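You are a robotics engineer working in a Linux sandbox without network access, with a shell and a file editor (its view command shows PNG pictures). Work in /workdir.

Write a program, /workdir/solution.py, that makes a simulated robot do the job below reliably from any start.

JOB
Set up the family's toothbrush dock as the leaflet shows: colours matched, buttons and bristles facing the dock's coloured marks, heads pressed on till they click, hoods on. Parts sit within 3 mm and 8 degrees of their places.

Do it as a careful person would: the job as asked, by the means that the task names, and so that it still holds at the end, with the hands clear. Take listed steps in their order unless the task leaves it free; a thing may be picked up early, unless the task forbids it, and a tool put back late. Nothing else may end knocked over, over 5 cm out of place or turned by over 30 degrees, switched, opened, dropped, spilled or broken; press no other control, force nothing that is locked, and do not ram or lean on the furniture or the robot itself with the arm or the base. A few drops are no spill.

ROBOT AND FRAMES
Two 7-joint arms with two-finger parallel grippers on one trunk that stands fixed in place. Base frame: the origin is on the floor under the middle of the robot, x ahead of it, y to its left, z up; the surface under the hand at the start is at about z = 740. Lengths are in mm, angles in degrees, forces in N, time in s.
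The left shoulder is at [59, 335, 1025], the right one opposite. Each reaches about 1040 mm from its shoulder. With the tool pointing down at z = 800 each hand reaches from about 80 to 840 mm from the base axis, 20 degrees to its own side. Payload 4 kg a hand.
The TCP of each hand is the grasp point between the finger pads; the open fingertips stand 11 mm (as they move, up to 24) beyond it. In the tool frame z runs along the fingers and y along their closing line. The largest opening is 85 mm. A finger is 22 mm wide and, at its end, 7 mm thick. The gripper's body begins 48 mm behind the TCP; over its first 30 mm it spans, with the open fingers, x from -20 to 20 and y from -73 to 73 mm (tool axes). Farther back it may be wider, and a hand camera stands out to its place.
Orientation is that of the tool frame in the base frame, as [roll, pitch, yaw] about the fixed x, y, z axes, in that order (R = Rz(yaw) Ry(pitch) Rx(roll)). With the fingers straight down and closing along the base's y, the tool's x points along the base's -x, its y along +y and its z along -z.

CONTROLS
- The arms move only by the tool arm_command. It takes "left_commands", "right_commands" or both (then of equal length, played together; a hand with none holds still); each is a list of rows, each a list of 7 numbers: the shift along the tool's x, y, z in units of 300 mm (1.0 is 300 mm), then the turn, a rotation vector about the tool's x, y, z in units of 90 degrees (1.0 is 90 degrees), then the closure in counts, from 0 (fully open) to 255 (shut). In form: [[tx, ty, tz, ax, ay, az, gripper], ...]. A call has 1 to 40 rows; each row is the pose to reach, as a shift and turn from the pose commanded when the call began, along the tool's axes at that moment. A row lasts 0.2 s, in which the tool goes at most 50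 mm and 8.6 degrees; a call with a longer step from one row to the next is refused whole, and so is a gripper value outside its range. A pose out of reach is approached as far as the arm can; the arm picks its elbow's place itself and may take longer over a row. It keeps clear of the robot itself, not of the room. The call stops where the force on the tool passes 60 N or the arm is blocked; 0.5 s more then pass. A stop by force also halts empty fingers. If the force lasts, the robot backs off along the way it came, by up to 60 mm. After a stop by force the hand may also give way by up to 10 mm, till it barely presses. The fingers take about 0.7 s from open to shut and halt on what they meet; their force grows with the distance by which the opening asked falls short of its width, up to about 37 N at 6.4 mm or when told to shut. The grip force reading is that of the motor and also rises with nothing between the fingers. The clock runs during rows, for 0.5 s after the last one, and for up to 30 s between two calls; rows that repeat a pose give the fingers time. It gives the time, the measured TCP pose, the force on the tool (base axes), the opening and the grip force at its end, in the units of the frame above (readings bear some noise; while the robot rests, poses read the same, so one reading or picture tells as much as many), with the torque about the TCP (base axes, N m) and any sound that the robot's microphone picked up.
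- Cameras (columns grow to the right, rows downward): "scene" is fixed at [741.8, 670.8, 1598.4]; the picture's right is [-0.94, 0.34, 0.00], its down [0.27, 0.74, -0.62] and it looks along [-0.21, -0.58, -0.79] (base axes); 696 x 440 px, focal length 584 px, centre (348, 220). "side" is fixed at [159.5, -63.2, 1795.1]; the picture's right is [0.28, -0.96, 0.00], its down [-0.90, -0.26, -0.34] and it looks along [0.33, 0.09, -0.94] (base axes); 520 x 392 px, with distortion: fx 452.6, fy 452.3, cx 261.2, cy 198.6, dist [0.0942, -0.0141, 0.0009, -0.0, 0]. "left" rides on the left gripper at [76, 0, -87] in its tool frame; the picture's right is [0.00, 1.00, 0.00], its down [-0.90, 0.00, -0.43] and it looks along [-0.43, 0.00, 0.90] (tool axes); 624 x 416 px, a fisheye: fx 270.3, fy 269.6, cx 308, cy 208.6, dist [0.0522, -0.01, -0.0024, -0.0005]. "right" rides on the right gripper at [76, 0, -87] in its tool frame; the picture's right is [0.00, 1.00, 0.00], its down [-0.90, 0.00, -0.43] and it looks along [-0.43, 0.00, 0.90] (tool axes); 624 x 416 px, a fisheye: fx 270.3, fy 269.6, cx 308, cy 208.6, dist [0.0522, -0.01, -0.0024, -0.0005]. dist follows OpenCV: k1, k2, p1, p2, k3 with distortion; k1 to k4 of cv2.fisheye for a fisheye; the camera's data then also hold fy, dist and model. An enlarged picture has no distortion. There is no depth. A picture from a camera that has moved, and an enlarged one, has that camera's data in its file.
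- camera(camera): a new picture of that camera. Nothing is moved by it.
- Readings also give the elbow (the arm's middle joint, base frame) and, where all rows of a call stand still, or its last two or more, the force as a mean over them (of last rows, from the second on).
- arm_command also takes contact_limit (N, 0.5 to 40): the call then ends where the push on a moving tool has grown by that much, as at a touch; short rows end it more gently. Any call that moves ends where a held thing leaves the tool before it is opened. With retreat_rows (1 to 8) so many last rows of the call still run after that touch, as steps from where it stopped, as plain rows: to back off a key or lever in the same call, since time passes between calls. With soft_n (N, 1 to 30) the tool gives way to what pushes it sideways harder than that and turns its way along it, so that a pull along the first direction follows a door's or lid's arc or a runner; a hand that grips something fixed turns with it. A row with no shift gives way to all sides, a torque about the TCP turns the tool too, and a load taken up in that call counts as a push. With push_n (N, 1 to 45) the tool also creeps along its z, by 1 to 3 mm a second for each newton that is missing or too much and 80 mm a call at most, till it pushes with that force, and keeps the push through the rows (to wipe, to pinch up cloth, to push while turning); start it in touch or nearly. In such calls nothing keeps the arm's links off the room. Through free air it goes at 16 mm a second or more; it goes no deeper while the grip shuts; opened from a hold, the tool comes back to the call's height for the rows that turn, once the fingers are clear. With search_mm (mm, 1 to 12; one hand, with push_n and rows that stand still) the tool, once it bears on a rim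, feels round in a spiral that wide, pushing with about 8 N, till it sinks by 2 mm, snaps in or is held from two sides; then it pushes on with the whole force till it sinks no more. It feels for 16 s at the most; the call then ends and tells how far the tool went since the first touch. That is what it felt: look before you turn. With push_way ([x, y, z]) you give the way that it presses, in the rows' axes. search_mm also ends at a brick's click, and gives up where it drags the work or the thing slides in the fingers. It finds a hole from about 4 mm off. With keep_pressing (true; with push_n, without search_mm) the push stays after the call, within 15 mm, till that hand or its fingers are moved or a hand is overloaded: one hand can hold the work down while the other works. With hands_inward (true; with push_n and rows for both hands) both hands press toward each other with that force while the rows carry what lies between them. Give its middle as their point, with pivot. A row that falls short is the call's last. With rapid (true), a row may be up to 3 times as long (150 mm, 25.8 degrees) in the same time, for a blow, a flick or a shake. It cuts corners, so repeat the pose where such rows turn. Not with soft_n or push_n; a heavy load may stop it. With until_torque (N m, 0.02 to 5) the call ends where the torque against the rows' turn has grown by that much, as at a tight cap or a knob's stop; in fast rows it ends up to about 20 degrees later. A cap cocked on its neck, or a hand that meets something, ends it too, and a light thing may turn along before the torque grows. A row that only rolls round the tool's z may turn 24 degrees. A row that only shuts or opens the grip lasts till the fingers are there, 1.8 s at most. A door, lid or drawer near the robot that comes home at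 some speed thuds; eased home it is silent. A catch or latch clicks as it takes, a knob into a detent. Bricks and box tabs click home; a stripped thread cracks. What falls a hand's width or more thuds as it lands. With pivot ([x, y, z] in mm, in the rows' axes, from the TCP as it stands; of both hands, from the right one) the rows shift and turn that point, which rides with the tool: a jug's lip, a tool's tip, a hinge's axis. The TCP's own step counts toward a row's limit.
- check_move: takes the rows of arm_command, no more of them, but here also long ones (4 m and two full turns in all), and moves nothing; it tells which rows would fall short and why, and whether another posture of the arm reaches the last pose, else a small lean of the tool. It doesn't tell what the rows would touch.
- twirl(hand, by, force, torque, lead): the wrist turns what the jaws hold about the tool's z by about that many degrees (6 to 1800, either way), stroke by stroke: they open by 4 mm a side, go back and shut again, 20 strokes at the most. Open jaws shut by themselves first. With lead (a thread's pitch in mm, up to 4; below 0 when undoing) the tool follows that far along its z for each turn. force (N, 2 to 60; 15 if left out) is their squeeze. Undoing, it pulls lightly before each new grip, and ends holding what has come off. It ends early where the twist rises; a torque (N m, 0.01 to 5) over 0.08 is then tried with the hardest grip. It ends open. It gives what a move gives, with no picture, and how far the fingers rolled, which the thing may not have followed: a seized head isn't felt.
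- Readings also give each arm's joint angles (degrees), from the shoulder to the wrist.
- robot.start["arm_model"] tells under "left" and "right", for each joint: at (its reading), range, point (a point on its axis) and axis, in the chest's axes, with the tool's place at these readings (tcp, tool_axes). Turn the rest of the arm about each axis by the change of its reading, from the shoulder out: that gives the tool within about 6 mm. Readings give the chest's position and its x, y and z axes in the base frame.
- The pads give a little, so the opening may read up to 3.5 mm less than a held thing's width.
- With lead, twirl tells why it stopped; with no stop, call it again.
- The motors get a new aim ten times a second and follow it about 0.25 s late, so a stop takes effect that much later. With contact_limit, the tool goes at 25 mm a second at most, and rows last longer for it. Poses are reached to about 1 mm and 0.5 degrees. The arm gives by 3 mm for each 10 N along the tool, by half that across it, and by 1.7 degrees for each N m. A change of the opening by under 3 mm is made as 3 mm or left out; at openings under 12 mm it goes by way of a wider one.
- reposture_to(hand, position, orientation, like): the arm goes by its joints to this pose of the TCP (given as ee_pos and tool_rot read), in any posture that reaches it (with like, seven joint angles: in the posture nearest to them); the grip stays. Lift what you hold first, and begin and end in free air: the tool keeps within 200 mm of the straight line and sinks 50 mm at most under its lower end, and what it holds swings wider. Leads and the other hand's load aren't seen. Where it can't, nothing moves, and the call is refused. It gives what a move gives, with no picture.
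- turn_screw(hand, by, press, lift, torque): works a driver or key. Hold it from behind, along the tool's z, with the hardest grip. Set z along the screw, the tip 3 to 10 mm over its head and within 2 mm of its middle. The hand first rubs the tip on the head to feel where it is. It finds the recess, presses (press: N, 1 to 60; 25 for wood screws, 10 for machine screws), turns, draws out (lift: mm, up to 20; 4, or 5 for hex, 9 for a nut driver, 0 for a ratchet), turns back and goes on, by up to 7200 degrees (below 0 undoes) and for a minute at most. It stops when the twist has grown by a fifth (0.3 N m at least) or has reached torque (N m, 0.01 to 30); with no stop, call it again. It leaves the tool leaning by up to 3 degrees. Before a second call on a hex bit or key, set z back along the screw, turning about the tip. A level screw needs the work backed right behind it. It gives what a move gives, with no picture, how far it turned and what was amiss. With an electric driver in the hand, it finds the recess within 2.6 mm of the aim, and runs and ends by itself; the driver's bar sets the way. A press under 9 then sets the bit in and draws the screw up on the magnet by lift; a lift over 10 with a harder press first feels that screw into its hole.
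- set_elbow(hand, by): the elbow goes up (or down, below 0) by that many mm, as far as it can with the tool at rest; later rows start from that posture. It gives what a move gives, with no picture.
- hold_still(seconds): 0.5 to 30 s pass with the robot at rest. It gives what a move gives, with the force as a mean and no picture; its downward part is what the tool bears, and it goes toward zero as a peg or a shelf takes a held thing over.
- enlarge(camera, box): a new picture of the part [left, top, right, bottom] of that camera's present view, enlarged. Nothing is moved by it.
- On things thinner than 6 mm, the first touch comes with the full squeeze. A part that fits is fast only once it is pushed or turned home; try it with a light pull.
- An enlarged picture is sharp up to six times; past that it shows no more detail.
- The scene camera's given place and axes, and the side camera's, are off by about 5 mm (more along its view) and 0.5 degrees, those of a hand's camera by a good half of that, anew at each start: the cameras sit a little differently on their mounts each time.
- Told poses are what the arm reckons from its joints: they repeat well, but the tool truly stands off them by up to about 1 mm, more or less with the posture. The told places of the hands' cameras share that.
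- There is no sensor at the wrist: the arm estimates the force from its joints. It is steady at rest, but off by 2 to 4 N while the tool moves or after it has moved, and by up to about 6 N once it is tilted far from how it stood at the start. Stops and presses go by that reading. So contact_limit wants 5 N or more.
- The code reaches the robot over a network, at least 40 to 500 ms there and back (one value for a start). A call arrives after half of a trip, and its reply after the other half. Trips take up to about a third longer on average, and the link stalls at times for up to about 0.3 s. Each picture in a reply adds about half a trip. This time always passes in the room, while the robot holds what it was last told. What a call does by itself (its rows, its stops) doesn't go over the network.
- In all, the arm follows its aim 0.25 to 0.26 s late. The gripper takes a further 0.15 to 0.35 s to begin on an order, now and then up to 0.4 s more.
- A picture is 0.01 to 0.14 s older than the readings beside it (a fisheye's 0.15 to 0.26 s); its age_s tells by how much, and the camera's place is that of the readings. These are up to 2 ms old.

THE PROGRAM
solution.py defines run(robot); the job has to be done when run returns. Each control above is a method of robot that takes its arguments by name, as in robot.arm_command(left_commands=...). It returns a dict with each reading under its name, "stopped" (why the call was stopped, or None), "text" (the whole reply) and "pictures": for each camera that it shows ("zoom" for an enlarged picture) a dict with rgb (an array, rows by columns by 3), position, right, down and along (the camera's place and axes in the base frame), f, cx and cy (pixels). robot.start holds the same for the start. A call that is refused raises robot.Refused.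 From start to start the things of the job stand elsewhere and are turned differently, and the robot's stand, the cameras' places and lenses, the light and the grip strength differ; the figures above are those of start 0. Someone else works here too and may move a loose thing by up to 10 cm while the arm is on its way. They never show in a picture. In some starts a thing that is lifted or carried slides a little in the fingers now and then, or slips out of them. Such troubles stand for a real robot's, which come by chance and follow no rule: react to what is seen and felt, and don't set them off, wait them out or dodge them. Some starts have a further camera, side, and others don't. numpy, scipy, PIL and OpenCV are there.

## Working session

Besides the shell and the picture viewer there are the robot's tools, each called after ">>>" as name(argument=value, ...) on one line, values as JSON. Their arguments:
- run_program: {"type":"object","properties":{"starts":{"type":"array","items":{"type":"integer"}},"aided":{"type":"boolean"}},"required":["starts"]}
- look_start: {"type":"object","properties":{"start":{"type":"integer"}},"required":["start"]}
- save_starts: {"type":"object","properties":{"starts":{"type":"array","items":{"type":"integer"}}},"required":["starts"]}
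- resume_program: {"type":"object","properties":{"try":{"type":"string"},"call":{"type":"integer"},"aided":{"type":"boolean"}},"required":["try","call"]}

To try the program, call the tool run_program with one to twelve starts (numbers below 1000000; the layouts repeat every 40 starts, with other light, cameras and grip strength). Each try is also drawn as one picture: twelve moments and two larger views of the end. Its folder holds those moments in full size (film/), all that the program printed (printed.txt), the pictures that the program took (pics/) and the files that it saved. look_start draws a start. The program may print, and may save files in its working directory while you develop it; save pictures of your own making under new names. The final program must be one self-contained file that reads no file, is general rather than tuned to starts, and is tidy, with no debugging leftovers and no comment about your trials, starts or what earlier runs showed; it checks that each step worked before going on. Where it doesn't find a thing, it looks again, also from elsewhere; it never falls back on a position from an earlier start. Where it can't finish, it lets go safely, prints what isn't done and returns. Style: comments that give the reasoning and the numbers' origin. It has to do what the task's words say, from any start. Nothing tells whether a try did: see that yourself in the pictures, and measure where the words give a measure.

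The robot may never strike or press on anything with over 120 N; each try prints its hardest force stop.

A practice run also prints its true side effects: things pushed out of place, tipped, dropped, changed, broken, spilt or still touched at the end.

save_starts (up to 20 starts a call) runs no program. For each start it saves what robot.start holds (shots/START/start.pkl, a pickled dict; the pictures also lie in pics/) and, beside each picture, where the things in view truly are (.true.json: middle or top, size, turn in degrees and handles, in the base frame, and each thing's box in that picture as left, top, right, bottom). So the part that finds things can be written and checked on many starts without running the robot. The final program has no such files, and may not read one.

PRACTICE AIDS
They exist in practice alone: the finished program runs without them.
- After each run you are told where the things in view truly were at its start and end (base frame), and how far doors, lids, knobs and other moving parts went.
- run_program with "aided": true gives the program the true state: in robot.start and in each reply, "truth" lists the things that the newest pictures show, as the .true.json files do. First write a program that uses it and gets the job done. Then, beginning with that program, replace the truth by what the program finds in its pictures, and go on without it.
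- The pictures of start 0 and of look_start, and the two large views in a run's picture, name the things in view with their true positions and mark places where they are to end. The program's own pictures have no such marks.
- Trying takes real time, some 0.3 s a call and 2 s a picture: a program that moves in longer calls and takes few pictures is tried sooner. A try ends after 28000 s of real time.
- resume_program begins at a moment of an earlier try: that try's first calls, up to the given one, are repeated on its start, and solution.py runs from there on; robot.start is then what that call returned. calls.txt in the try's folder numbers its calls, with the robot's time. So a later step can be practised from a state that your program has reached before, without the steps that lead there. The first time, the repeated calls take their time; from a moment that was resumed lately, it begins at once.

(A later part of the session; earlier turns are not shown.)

>>> run_program(starts=[33,34,35,36,37,38,39])

```text
start 33: the program ran to its end; ended at 1174 s after 648 calls; force stops 0; side effects: none; picture: runs/044_start33/film.png
truly, at the start (base frame, mm): toothbrush dock middle [637.0, 261.0, 757.0], turned 177.0 degrees; rinsing beaker middle [614.0, 131.0, 780.0], turned -96.0 degrees; teal toothbrush handle middle [653.0, 508.0, 825.0], turned -65.0 degrees; teal collar ring middle [662.0, 384.0, 744.0], turned -125.0 degrees; bristle hood middle [513.0, 39.0, 754.0], turned 61.0 degrees; pink toothbrush handle middle [447.0, 493.0, 825.0], turned -111.0 degrees; pink collar ring middle [364.0, 250.0, 744.0], turned -75.0 degrees; bristle hood middle [617.0, 57.0, 754.0], turned 64.0 degrees; yellow toothbrush handle middle [608.0,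 370.0, 825.0], turned -30.0 degrees; yellow collar ring middle [483.0, 140.0, 744.0], turned -100.0 degrees; bristle hood middle [548.0, 104.0, 754.0], turned -69.0 degrees; red toothbrush handle middle [405.0, 337.0, 825.0], turned -65.0 degrees; red collar ring middle [539.0, -41.0, 744.0], turned -37.0 degrees; bristle hood middle [397.0, 49.0, 754.0], turned -132.0 degrees; toothbrush head middle [536.0, -143.0, 793.0], turned -126.0 degrees; toothbrush head middle [507.0, -184.0, 793.0], turned -126.0 degrees
truly, at the end (base frame, mm): toothbrush dock middle [637.0, 261.0, 757.0], turned 177.0 degrees; rinsing beaker middle [519.0, 268.0, 802.0], turned 155.0 degrees; teal toothbrush handle middle [772.0, 254.0, 833.0], turned 177.0 degrees; teal collar ring middle [773.0, 254.0, 893.0], turned 173.0 degrees; bristle hood middle [713.0, 262.0, 961.0], turned 177.0 degrees; pink toothbrush handle middle [713.0, 257.0, 833.0], turned 178.0 degrees; pink collar ring middle [713.0, 257.0, 893.0], turned 55.0 degrees; bristle hood middle [772.0, 258.0, 962.0], turned -4.0 degrees; yellow toothbrush handle middle [652.0, 261.0, 833.0], turned 177.0 degrees; yellow collar ring middle [653.0, 261.0, 893.0], turned 122.0 degrees; bristle hood middle [593.0, 268.0, 961.0], turned -3.0 degrees; red toothbrush handle middle [593.0, 264.0, 833.0], turned 177.0 degrees; red collar ring middle [593.0, 264.0, 893.0], turned -145.0 degrees; bristle hood middle [652.0, 265.0, 961.0], turned 176.0 degrees; toothbrush head middle [773.0, 256.0, 936.0], turned 176.0 degrees; toothbrush head middle [713.0, 260.0, 935.0], turned 177.0 degrees
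Setback: the pink collar ring isn't where it was.
The dock is set up.

start 34: the program ran to its end; ended at 1742 s after 768 calls; force stops 0; side effects: none; picture: runs/044_start34/film.png
truly, at the start (base frame, mm): toothbrush dock middle [582.0, -65.0, 757.0], turned 83.0 degrees; rinsing beaker middle [549.0, -365.0, 780.0], turned 33.0 degrees; teal toothbrush handle middle [536.0, 305.0, 825.0], turned -53.0 degrees; teal collar ring middle [451.0, -21.0, 744.0], turned -41.0 degrees; bristle hood middle [386.0, -49.0, 754.0], turned 27.0 degrees; pink toothbrush handle middle [468.0, 316.0, 825.0], turned -91.0 degrees; pink collar ring middle [428.0, 126.0, 744.0], turned -16.0 degrees; bristle hood middle [365.0, -502.0, 754.0], turned 55.0 degrees; yellow toothbrush handle middle [526.0, 194.0, 825.0], turned -41.0 degrees; yellow collar ring middle [380.0, 308.0, 744.0], turned 133.0 degrees; bristle hood middle [628.0, -473.0, 754.0], turned -164.0 degrees; red toothbrush handle middle [347.0, 128.0, 825.0], turned -123.0 degrees; red collar ring middle [476.0, 95.0, 744.0], turned -9.0 degrees; bristle hood middle [410.0, -141.0, 754.0], turned 131.0 degrees; toothbrush head middle [389.0, -225.0, 793.0], turned -64.0 degrees; toothbrush head middle [411.0, -270.0, 793.0], turned -64.0 degrees
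truly, at the end (base frame, mm): toothbrush dock middle [582.0, -65.0, 757.0], turned 83.0 degrees; rinsing beaker middle [597.0, 53.0, 802.0], turned -48.0 degrees; teal toothbrush handle middle [566.0, -199.0, 833.0], turned 83.0 degrees; teal collar ring middle [566.0, -199.0, 893.0], turned -121.0 degrees; bristle hood middle [578.0, -140.0, 961.0], turned -97.0 degrees; pink toothbrush handle middle [573.0, -139.0, 833.0], turned 82.0 degrees; pink collar ring middle [574.0, -140.0, 893.0], turned 65.0 degrees; bristle hood middle [586.0, -80.0, 961.0], turned -97.0 degrees; yellow toothbrush handle middle [581.0, -80.0, 833.0], turned 82.0 degrees; yellow collar ring middle [581.0, -80.0, 893.0], turned -38.0 degrees; bristle hood middle [593.0, -21.0, 961.0], turned -97.0 degrees; red toothbrush handle middle [588.0, -20.0, 833.0], turned 82.0 degrees; red collar ring middle [588.0, -21.0, 893.0], turned 75.0 degrees; bristle hood middle [571.0, -199.0, 961.0], turned -97.0 degrees; toothbrush head middle [569.0, -199.0, 935.0], turned 82.0 degrees; toothbrush head middle [576.0, -140.0, 935.0], turned 82.0 degrees
Setback: the teal collar ring slipped out of the fingers.
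Setback: the hood isn't where it was.
Setback: the hood slipped out of the fingers.
The dock is set up.

start 35: the program ran to its end; ended at 1093 s after 626 calls; force stops 0; side effects: none; picture: runs/044_start35/film.png
truly, at the start (base frame, mm): toothbrush dock middle [537.0, 11.0, 757.0], turned -87.0 degrees; rinsing beaker middle [394.0, -222.0, 780.0], turned -80.0 degrees; teal toothbrush handle middle [640.0, 339.0, 825.0], turned -51.0 degrees; teal collar ring middle [391.0, 234.0, 744.0], turned 15.0 degrees; bristle hood middle [439.0, -69.0, 754.0], turned 40.0 degrees; pink toothbrush handle middle [340.0, 236.0, 825.0], turned -132.0 degrees; pink collar ring middle [462.0, -145.0, 744.0], turned -37.0 degrees; bristle hood middle [667.0, -61.0, 754.0], turned -13.0 degrees; yellow toothbrush handle middle [676.0, 185.0, 825.0], turned -61.0 degrees; yellow collar ring middle [642.0, 18.0, 744.0], turned 81.0 degrees; bristle hood middle [626.0, -226.0, 754.0], turned -73.0 degrees; red toothbrush handle middle [549.0, 249.0, 825.0], turned -109.0 degrees; red collar ring middle [349.0, -96.0, 744.0], turned 69.0 degrees; bristle hood middle [394.0, -141.0, 754.0], turned 114.0 degrees; toothbrush head middle [469.0, -242.0, 793.0], turned -82.0 degrees; toothbrush head middle [475.0, -292.0, 793.0], turned -82.0 degrees
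truly, at the end (base frame, mm): toothbrush dock middle [537.0, 11.0, 757.0], turned -87.0 degrees; rinsing beaker middle [542.0, -106.0, 802.0], turned -76.0 degrees; teal toothbrush handle middle [531.0, 147.0, 833.0], turned -88.0 degrees; teal collar ring middle [532.0, 147.0, 893.0], turned 19.0 degrees; bristle hood middle [529.0, 87.0, 961.0], turned 92.0 degrees; pink toothbrush handle middle [534.0, 87.0, 833.0], turned -88.0 degrees; pink collar ring middle [534.0, 87.0, 893.0], turned -123.0 degrees; bristle hood middle [532.0, 27.0, 961.0], turned -87.0 degrees; yellow toothbrush handle middle [537.0, 27.0, 833.0], turned -88.0 degrees; yellow collar ring middle [537.0, 27.0, 893.0], turned 9.0 degrees; bristle hood middle [536.0, -34.0, 961.0], turned 92.0 degrees; red toothbrush handle middle [540.0, -34.0, 833.0], turned -88.0 degrees; red collar ring middle [540.0, -34.0, 893.0], turned 116.0 degrees; bristle hood middle [526.0, 147.0, 961.0], turned -87.0 degrees; toothbrush head middle [528.0, 146.0, 935.0], turned -87.0 degrees; toothbrush head middle [532.0, 87.0, 935.0], turned -88.0 degrees
The dock is set up.

start 36: the program ran to its end; ended at 1333 s after 754 calls; force stops 0; side effects: none; picture: runs/044_start36/film.png
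truly, at the start (base frame, mm): toothbrush dock middle [786.0, 196.0, 757.0], turned -23.0 degrees; rinsing beaker middle [642.0, 16.0, 780.0], turned 55.0 degrees; teal toothbrush handle middle [685.0, 425.0, 825.0], turned -59.0 degrees; teal collar ring middle [552.0, 335.0, 744.0], turned -128.0 degrees; bristle hood middle [613.0, -96.0, 754.0], turned 98.0 degrees; pink toothbrush handle middle [564.0, 397.0, 825.0], turned -151.0 degrees; pink collar ring middle [541.0, -20.0, 744.0], turned 46.0 degrees; bristle hood middle [520.0, 52.0, 754.0], turned 68.0 degrees; yellow toothbrush handle middle [631.0, 357.0, 825.0], turned -68.0 degrees; yellow collar ring middle [477.0, -88.0, 744.0], turned 154.0 degrees; bristle hood middle [491.0, 129.0, 754.0], turned -166.0 degrees; red toothbrush handle middle [438.0, 250.0, 825.0], turned -73.0 degrees; red collar ring middle [720.0, 51.0, 744.0], turned 177.0 degrees; bristle hood middle [564.0, 91.0, 754.0], turned -163.0 degrees; toothbrush head middle [663.0, -214.0, 793.0], turned -97.0 degrees; toothbrush head middle [656.0, -264.0, 793.0], turned -97.0 degrees
truly, at the end (base frame, mm): toothbrush dock middle [786.0, 196.0, 757.0], turned -23.0 degrees; rinsing beaker middle [895.0, 150.0, 802.0], turned 21.0 degrees; teal toothbrush handle middle [662.0, 249.0, 833.0], turned -23.0 degrees; teal collar ring middle [662.0, 248.0, 893.0], turned -151.0 degrees; bristle hood middle [826.0, 173.0, 961.0], turned 156.0 degrees; pink toothbrush handle middle [717.0, 225.0, 833.0], turned -23.0 degrees; pink collar ring middle [717.0, 225.0, 893.0], turned 37.0 degrees; bristle hood middle [771.0, 197.0, 961.0], turned 157.0 degrees; yellow toothbrush handle middle [772.0, 202.0, 833.0], turned -22.0 degrees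; yellow collar ring middle [772.0, 202.0, 893.0], turned -66.0 degrees; bristle hood middle [659.0, 245.0, 962.0], turned 157.0 degrees; red toothbrush handle middle [828.0, 178.0, 833.0], turned -24.0 degrees; red collar ring middle [828.0, 178.0, 893.0], turned 138.0 degrees; bristle hood middle [715.0, 221.0, 962.0], turned 157.0 degrees; toothbrush head middle [660.0, 246.0, 936.0], turned -23.0 degrees; toothbrush head middle [716.0, 222.0, 936.0], turned -22.0 degrees
Setback: the pink handle won't go on.
Setback: the yellow collar ring slipped out of the fingers.
The dock is set up.

start 37: the program ran to its end; ended at 1160 s after 655 calls; force stops 0; side effects: none; picture: runs/044_start37/film.png
truly, at the start (base frame, mm): toothbrush dock middle [626.0, -76.0, 757.0], turned 100.0 degrees; rinsing beaker middle [692.0, -407.0, 780.0], turned 17.0 degrees; teal toothbrush handle middle [718.0, 213.0, 825.0], turned -39.0 degrees; teal collar ring middle [497.0, 155.0, 744.0], turned 92.0 degrees; bristle hood middle [426.0, 25.0, 754.0], turned -66.0 degrees; pink toothbrush handle middle [582.0, 364.0, 825.0], turned -116.0 degrees; pink collar ring middle [745.0, 39.0, 744.0], turned 134.0 degrees; bristle hood middle [428.0, -244.0, 754.0], turned -171.0 degrees; yellow toothbrush handle middle [648.0, 276.0, 825.0], turned -62.0 degrees; yellow collar ring middle [509.0, -112.0, 744.0], turned -63.0 degrees; bristle hood middle [500.0, -27.0, 754.0], turned -60.0 degrees; red toothbrush handle middle [473.0, 214.0, 825.0], turned -124.0 degrees; red collar ring middle [401.0, -100.0, 744.0], turned 83.0 degrees; bristle hood middle [493.0, 60.0, 754.0], turned 39.0 degrees; toothbrush head middle [510.0, -261.0, 793.0], turned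 -91.0 degrees; toothbrush head middle [509.0, -311.0, 793.0], turned -91.0 degrees
truly, at the end (base frame, mm): toothbrush dock middle [626.0, -76.0, 757.0], turned 100.0 degrees; rinsing beaker middle [606.0, 41.0, 802.0], turned -34.0 degrees; teal toothbrush handle middle [649.0, -208.0, 833.0], turned 99.0 degrees; teal collar ring middle [649.0, -208.0, 893.0], turned 12.0 degrees; bristle hood middle [653.0, -207.0, 961.0], turned -79.0 degrees; pink toothbrush handle middle [639.0, -150.0, 833.0], turned 100.0 degrees; pink collar ring middle [639.0, -150.0, 893.0], turned 144.0 degrees; bristle hood middle [633.0, -89.0, 961.0], turned -81.0 degrees; yellow toothbrush handle middle [629.0, -90.0, 833.0], turned 99.0 degrees; yellow collar ring middle [628.0, -91.0, 893.0], turned 172.0 degrees; bristle hood middle [642.0, -149.0, 961.0], turned -80.0 degrees; red toothbrush handle middle [618.0, -31.0, 833.0], turned 99.0 degrees; red collar ring middle [618.0, -31.0, 893.0], turned -177.0 degrees; bristle hood middle [623.0, -30.0, 961.0], turned 100.0 degrees; toothbrush head middle [651.0, -208.0, 935.0], turned 100.0 degrees; toothbrush head middle [641.0, -150.0, 935.0], turned 99.0 degrees
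The dock is set up.

start 38: the program ran to its end; ended at 1229 s after 655 calls; force stops 0; side effects: none; picture: runs/044_start38/film.png
truly, at the start (base frame, mm): toothbrush dock middle [642.0, -38.0, 757.0], turned 65.0 degrees; rinsing beaker middle [752.0, -340.0, 780.0], turned -167.0 degrees; teal toothbrush handle middle [606.0, 295.0, 825.0], turned -86.0 degrees; teal collar ring middle [676.0, 170.0, 744.0], turned -120.0 degrees; bristle hood middle [704.0, -238.0, 754.0], turned -9.0 degrees; pink toothbrush handle middle [618.0, 348.0, 825.0], turned -131.0 degrees; pink collar ring middle [495.0, -261.0, 744.0], turned 162.0 degrees; bristle hood middle [489.0, -183.0, 754.0], turned -110.0 degrees; yellow toothbrush handle middle [782.0, 114.0, 825.0], turned -17.0 degrees; yellow collar ring middle [847.0, 221.0, 744.0], turned 108.0 degrees; bristle hood middle [462.0, -371.0, 754.0], turned 115.0 degrees; red toothbrush handle middle [526.0, 235.0, 825.0], turned -115.0 degrees; red collar ring middle [481.0, -7.0, 744.0], turned -177.0 degrees; bristle hood middle [678.0, -400.0, 754.0], turned -27.0 degrees; toothbrush head middle [561.0, -260.0, 793.0], turned -92.0 degrees; toothbrush head middle [559.0, -310.0, 793.0], turned -92.0 degrees
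truly, at the end (base frame, mm): toothbrush dock middle [642.0, -38.0, 757.0], turned 65.0 degrees; rinsing beaker middle [692.0, 68.0, 802.0], turned -133.0 degrees; teal toothbrush handle middle [583.0, -161.0, 833.0], turned 65.0 degrees; teal collar ring middle [583.0, -160.0, 893.0], turned -71.0 degrees; bristle hood middle [613.0, -107.0, 961.0], turned -116.0 degrees; pink toothbrush handle middle [609.0, -106.0, 833.0], turned 64.0 degrees; pink collar ring middle [609.0, -106.0, 893.0], turned -135.0 degrees; bristle hood middle [666.0, 0.0, 961.0], turned -117.0 degrees; yellow toothbrush handle middle [635.0, -52.0, 833.0], turned 64.0 degrees; yellow collar ring middle [635.0, -53.0, 893.0], turned 69.0 degrees; bristle hood middle [587.0, -163.0, 961.0], turned -115.0 degrees; red toothbrush handle middle [661.0, 2.0, 833.0], turned 65.0 degrees; red collar ring middle [661.0, 2.0, 893.0], turned 81.0 degrees; bristle hood middle [639.0, -54.0, 961.0], turned -117.0 degrees; toothbrush head middle [586.0, -162.0, 935.0], turned 64.0 degrees; toothbrush head middle [611.0, -107.0, 935.0], turned 64.0 degrees
The dock is set up.

start 39: the program ran to its end; ended at 1123 s after 657 calls; force stops 0; side effects: none; picture: runs/044_start39/film.png
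truly, at the start (base frame, mm): toothbrush dock middle [704.0, 121.0, 757.0], turned 7.0 degrees; rinsing beaker middle [653.0, -364.0, 780.0], turned -43.0 degrees; teal toothbrush handle middle [586.0, 362.0, 825.0], turned -83.0 degrees; teal collar ring middle [747.0, 229.0, 744.0], turned -88.0 degrees; bristle hood middle [580.0, -131.0, 754.0], turned 40.0 degrees; pink toothbrush handle middle [425.0, 318.0, 825.0], turned -119.0 degrees; pink collar ring middle [631.0, -181.0, 744.0], turned 134.0 degrees; bristle hood middle [597.0, -81.0, 754.0], turned -127.0 degrees; yellow toothbrush handle middle [621.0, 237.0, 825.0], turned -11.0 degrees; yellow collar ring middle [419.0, 121.0, 744.0], turned -156.0 degrees; bristle hood middle [425.0, -57.0, 754.0], turned 115.0 degrees; red toothbrush handle middle [605.0, 288.0, 825.0], turned -81.0 degrees; red collar ring middle [547.0, 212.0, 744.0], turned -46.0 degrees; bristle hood middle [503.0, -73.0, 754.0], turned -170.0 degrees; toothbrush head middle [550.0, -234.0, 793.0], turned -119.0 degrees; toothbrush head middle [526.0, -278.0, 793.0], turned -119.0 degrees
truly, at the end (base frame, mm): toothbrush dock middle [704.0, 121.0, 757.0], turned 7.0 degrees; rinsing beaker middle [821.0, 134.0, 802.0], turned -68.0 degrees; teal toothbrush handle middle [570.0, 105.0, 833.0], turned 7.0 degrees; teal collar ring middle [570.0, 106.0, 893.0], turned -82.0 degrees; bristle hood middle [631.0, 108.0, 961.0], turned 7.0 degrees; pink toothbrush handle middle [630.0, 113.0, 833.0], turned 7.0 degrees; pink collar ring middle [630.0, 113.0, 893.0], turned 110.0 degrees; bristle hood middle [571.0, 101.0, 961.0], turned -173.0 degrees; yellow toothbrush handle middle [689.0, 119.0, 833.0], turned 7.0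 degrees; yellow collar ring middle [689.0, 119.0, 893.0], turned 121.0 degrees; bristle hood middle [690.0, 115.0, 961.0], turned -175.0 degrees; red toothbrush handle middle [749.0, 126.0, 833.0], turned 6.0 degrees; red collar ring middle [749.0, 126.0, 893.0], turned -131.0 degrees; bristle hood middle [749.0, 121.0, 961.0], turned -175.0 degrees; toothbrush head middle [630.0, 110.0, 935.0], turned 7.0 degrees; toothbrush head middle [749.0, 124.0, 935.0], turned 6.0 degrees
Setback: the hood isn't where it was.
The dock is set up.
```

```bash
cd /workdir && ls runs/044_start36 runs/044_start36/film && python3 -c "
from PIL import Image
im=Image.open('runs/044_start36/film.png'); print(im.size)"; cat sm; cat mont.py
```

```text
runs/044_start36:
calls.txt
film
film.png
pics
printed.txt
solution.py

runs/044_start36/film:
00_0s.png
01_43s.png
02_94s.png
03_145s.png
04_213s.png
05_305s.png
06_470s.png
07_647s.png
08_839s.png
09_986s.png
10_1160s.png
11_1333s.png
(1280, 1000)
#!/bin/bash
# sm RUN : one-screen summary of a run's troubles
for r in "$@"; do f=$(ls -d /workdir/runs/$r* | head -1)/log.txt; echo "== $r"
grep -E "^(FIND|!!|END|Trace|[A-Za-z.]*Error)|FOUND|SETDOWN|TURN|DRAG|suspects|off None" $f | sed 's/  */ /g; s/ call / #/; s/SETBACK //; s/lost=False //; s/ real [0-9]*//; s/\.0\b//g; s/ lost: .*//' | grep -v "^FIND" | cut -c1-125 | uniq; tail -1 $f; done
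import sys
from PIL import Image, ImageDraw
def mont(files,out,cols=2,scale=1.0,label=True):
    ims=[Image.open(f).convert('RGB') for f in files]
    ims=[i.resize((int(i.width*scale),int(i.height*scale)),Image.LANCZOS) for i in ims]
    w=max(i.width for i in ims);h=max(i.height for i in ims)
    rows=(len(ims)+cols-1)//cols
    M=Image.new('RGB',(w*cols,h*rows))
    for k,i in enumerate(ims):
        if label: ImageDraw.Draw(i).text((3,3),'/'.join(files[k].split('/')[-3::2]),fill=(255,255,0))
        M.paste(i,((k%cols)*w,(k//cols)*h))
    M.save(out)
if __name__=='__main__':
    mont(sys.argv[4:],sys.argv[1],int(sys.argv[2]),float(sys.argv[3]))
```

View /workdir/runs/044_start36/film.png

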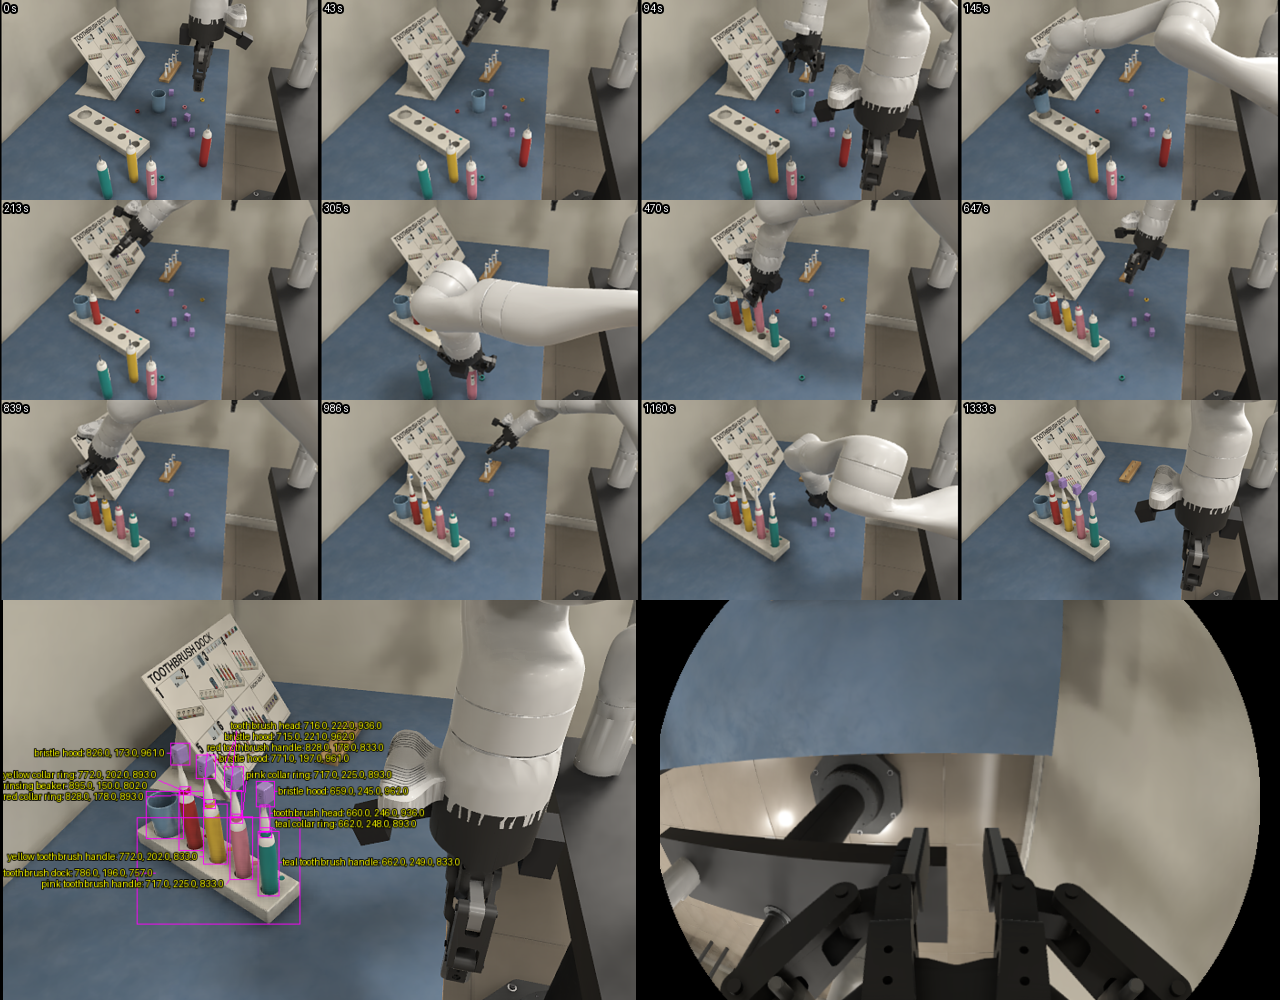

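```bash
cd /workdir && python3 mont.py /tmp/ends.png 3 0.62 $(for s in 33 34 35 37 38 39; do ls runs/044_start$s/film/11_*; done) && cat runs/044_start36/printed.txt && ls runs/044_start36/pics | grep png | sed -n 30,90p | tr '\n' ' '; sed -n 135,260p runs/044_start36/calls.txt | awk '{printf "%s:%s:%s ", $1,$2,$4}'
```

```text
Setback: the pink handle won't go on.
Setback: the yellow collar ring slipped out of the fingers.
The dock is set up.
115_zoom.png 125_zoom.png 129_zoom.png 142_zoom.png 145_zoom.png 149_zoom.png 153_zoom.png 156_zoom.png 162_zoom.png 163_zoom.png 173_zoom.png 176_zoom.png 180_zoom.png 183_zoom.png 187_zoom.png 191_zoom.png 197_zoom.png 198_zoom.png 200_zoom.png 207_zoom.png 208_zoom.png 216_zoom.png 217_zoom.png 224_zoom.png 225_zoom.png 233_zoom.png 234_zoom.png 242_zoom.png 243_zoom.png 251_zoom.png 260_zoom.png 264_zoom.png 267_zoom.png 273_zoom.png 274_zoom.png 284_zoom.png 286_zoom.png 290_zoom.png 293_zoom.png 298_zoom.png 299_zoom.png 309_zoom.png 312_zoom.png 325_zoom.png 328_zoom.png 332_zoom.png 336_zoom.png 341_zoom.png 343_zoom.png 344_zoom.png 354_zoom.png 358_zoom.png 361_zoom.png 368_left.png 372_left.png 375_left.png 378_zoom.png 381_zoom.png 384_zoom.png 388_zoom.png 392_zoom.png 135:262.2:enlarge 136:262.5:enlarge 137:265.0:arm_command 138:266.3:arm_command 139:269.6:arm_command 140:270.9:arm_command 141:272.8:arm_command 142:275.1:arm_command 143:275.6:check_move 144:278.5:arm_command 145:278.7:enlarge 146:279.3:check_move 147:282.2:arm_command 148:282.4:enlarge 149:283.1:check_move 150:287.8:arm_command 151:288.0:enlarge 152:289.1:check_move 153:293.0:arm_command 154:293.2:enlarge 155:294.0:check_move 156:294.3:check_move 157:299.4:arm_command 158:299.6:enlarge 159:301.9:arm_command 160:305.4:arm_command 161:305.6:enlarge 162:307.8:arm_command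 163:308.9:arm_command 164:309.1:check_move 165:316.5:arm_command 166:321.2:arm_command 167:321.4:enlarge 168:321.7:enlarge 169:322.1:enlarge 170:325.7:arm_command 171:327.0:arm_command 172:329.0:arm_command 173:330.7:arm_command 174:332.0:arm_command 175:334.1:arm_command 176:334.4:enlarge 177:334.7:enlarge 178:337.3:arm_command 179:338.6:arm_command 180:340.6:arm_command 181:342.3:arm_command 182:343.6:arm_command 183:345.7:arm_command 184:345.9:enlarge 185:346.2:enlarge 186:348.8:arm_command 187:350.1:arm_command 188:352.1:arm_command 189:353.8:arm_command 190:355.0:arm_command 191:357.2:arm_command 192:357.4:enlarge 193:357.7:enlarge 194:360.3:arm_command 195:361.6:arm_command 196:363.7:arm_command 197:365.4:arm_command 198:366.6:arm_command 199:368.8:arm_command 200:369.0:enlarge 201:369.3:enlarge 202:371.9:arm_command 203:373.2:arm_command 204:375.3:arm_command 205:377.0:arm_command 206:378.3:arm_command 207:380.4:arm_command 208:380.6:enlarge 209:380.9:enlarge 210:383.5:arm_command 211:384.8:arm_command 212:386.9:arm_command 213:388.6:arm_command 214:389.9:arm_command 215:390.3:check_move 216:394.4:arm_command 217:394.6:enlarge 218:396.2:arm_command 219:398.3:arm_command 220:399.6:arm_command 221:401.5:arm_command 222:403.4:arm_command 223:403.8:check_move 224:407.1:arm_command 225:407.3:enlarge 226:408.1:check_move 227:408.3:check_move 228:413.4:arm_command 229:413.6:enlarge 230:416.0:arm_command 231:419.5:arm_command 232:419.8:enlarge 233:422.1:arm_command 234:423.2:arm_command 235:423.4:check_move 236:430.3:arm_command 237:430.5:enlarge 238:430.8:enlarge 239:433.3:arm_command 240:434.6:arm_command 241:437.9:arm_command 242:439.2:arm_command 243:441.1:arm_command 244:443.3:arm_command 245:443.7:check_move 246:446.6:arm_command 247:446.8:enlarge 248:449.6:arm_command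 249:449.8:enlarge 250:450.5:check_move 251:450.8:check_move 252:454.5:arm_command 253:454.7:enlarge 254:457.0:arm_command 255:460.5:arm_command 256:460.7:enlarge 257:463.1:arm_command 258:464.2:arm_command 259:464.4:check_move 260:469.7:arm_command 
```

View /tmp/ends.png

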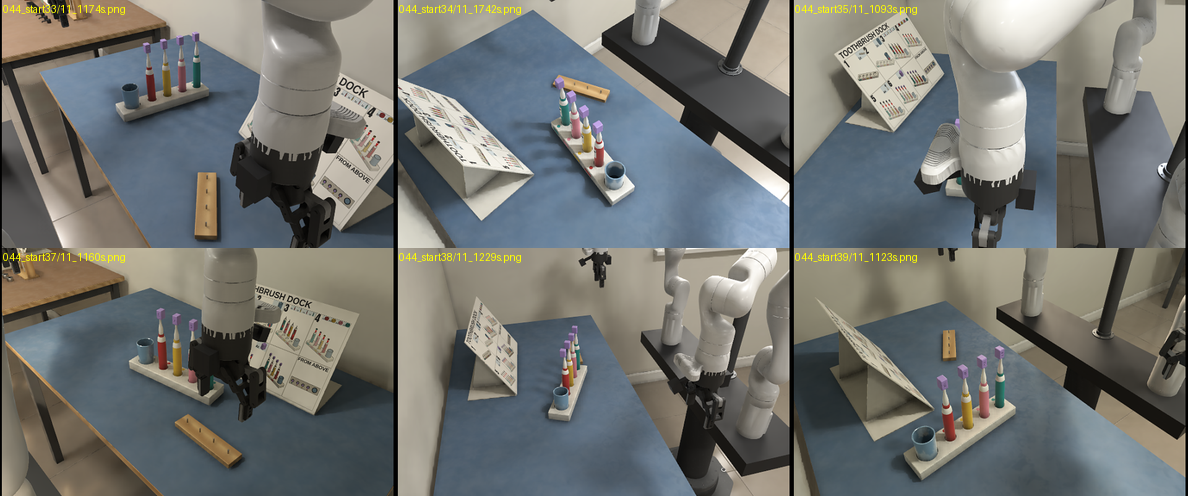

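```bash
cd /workdir && python3 mont.py /tmp/m.png 4 0.5 $(for n in 187 191 197 198 200 207 208 242 243 251 260 264; do echo runs/044_start36/pics/${n}_zoom.png; done)
```

```text
(no output)
```

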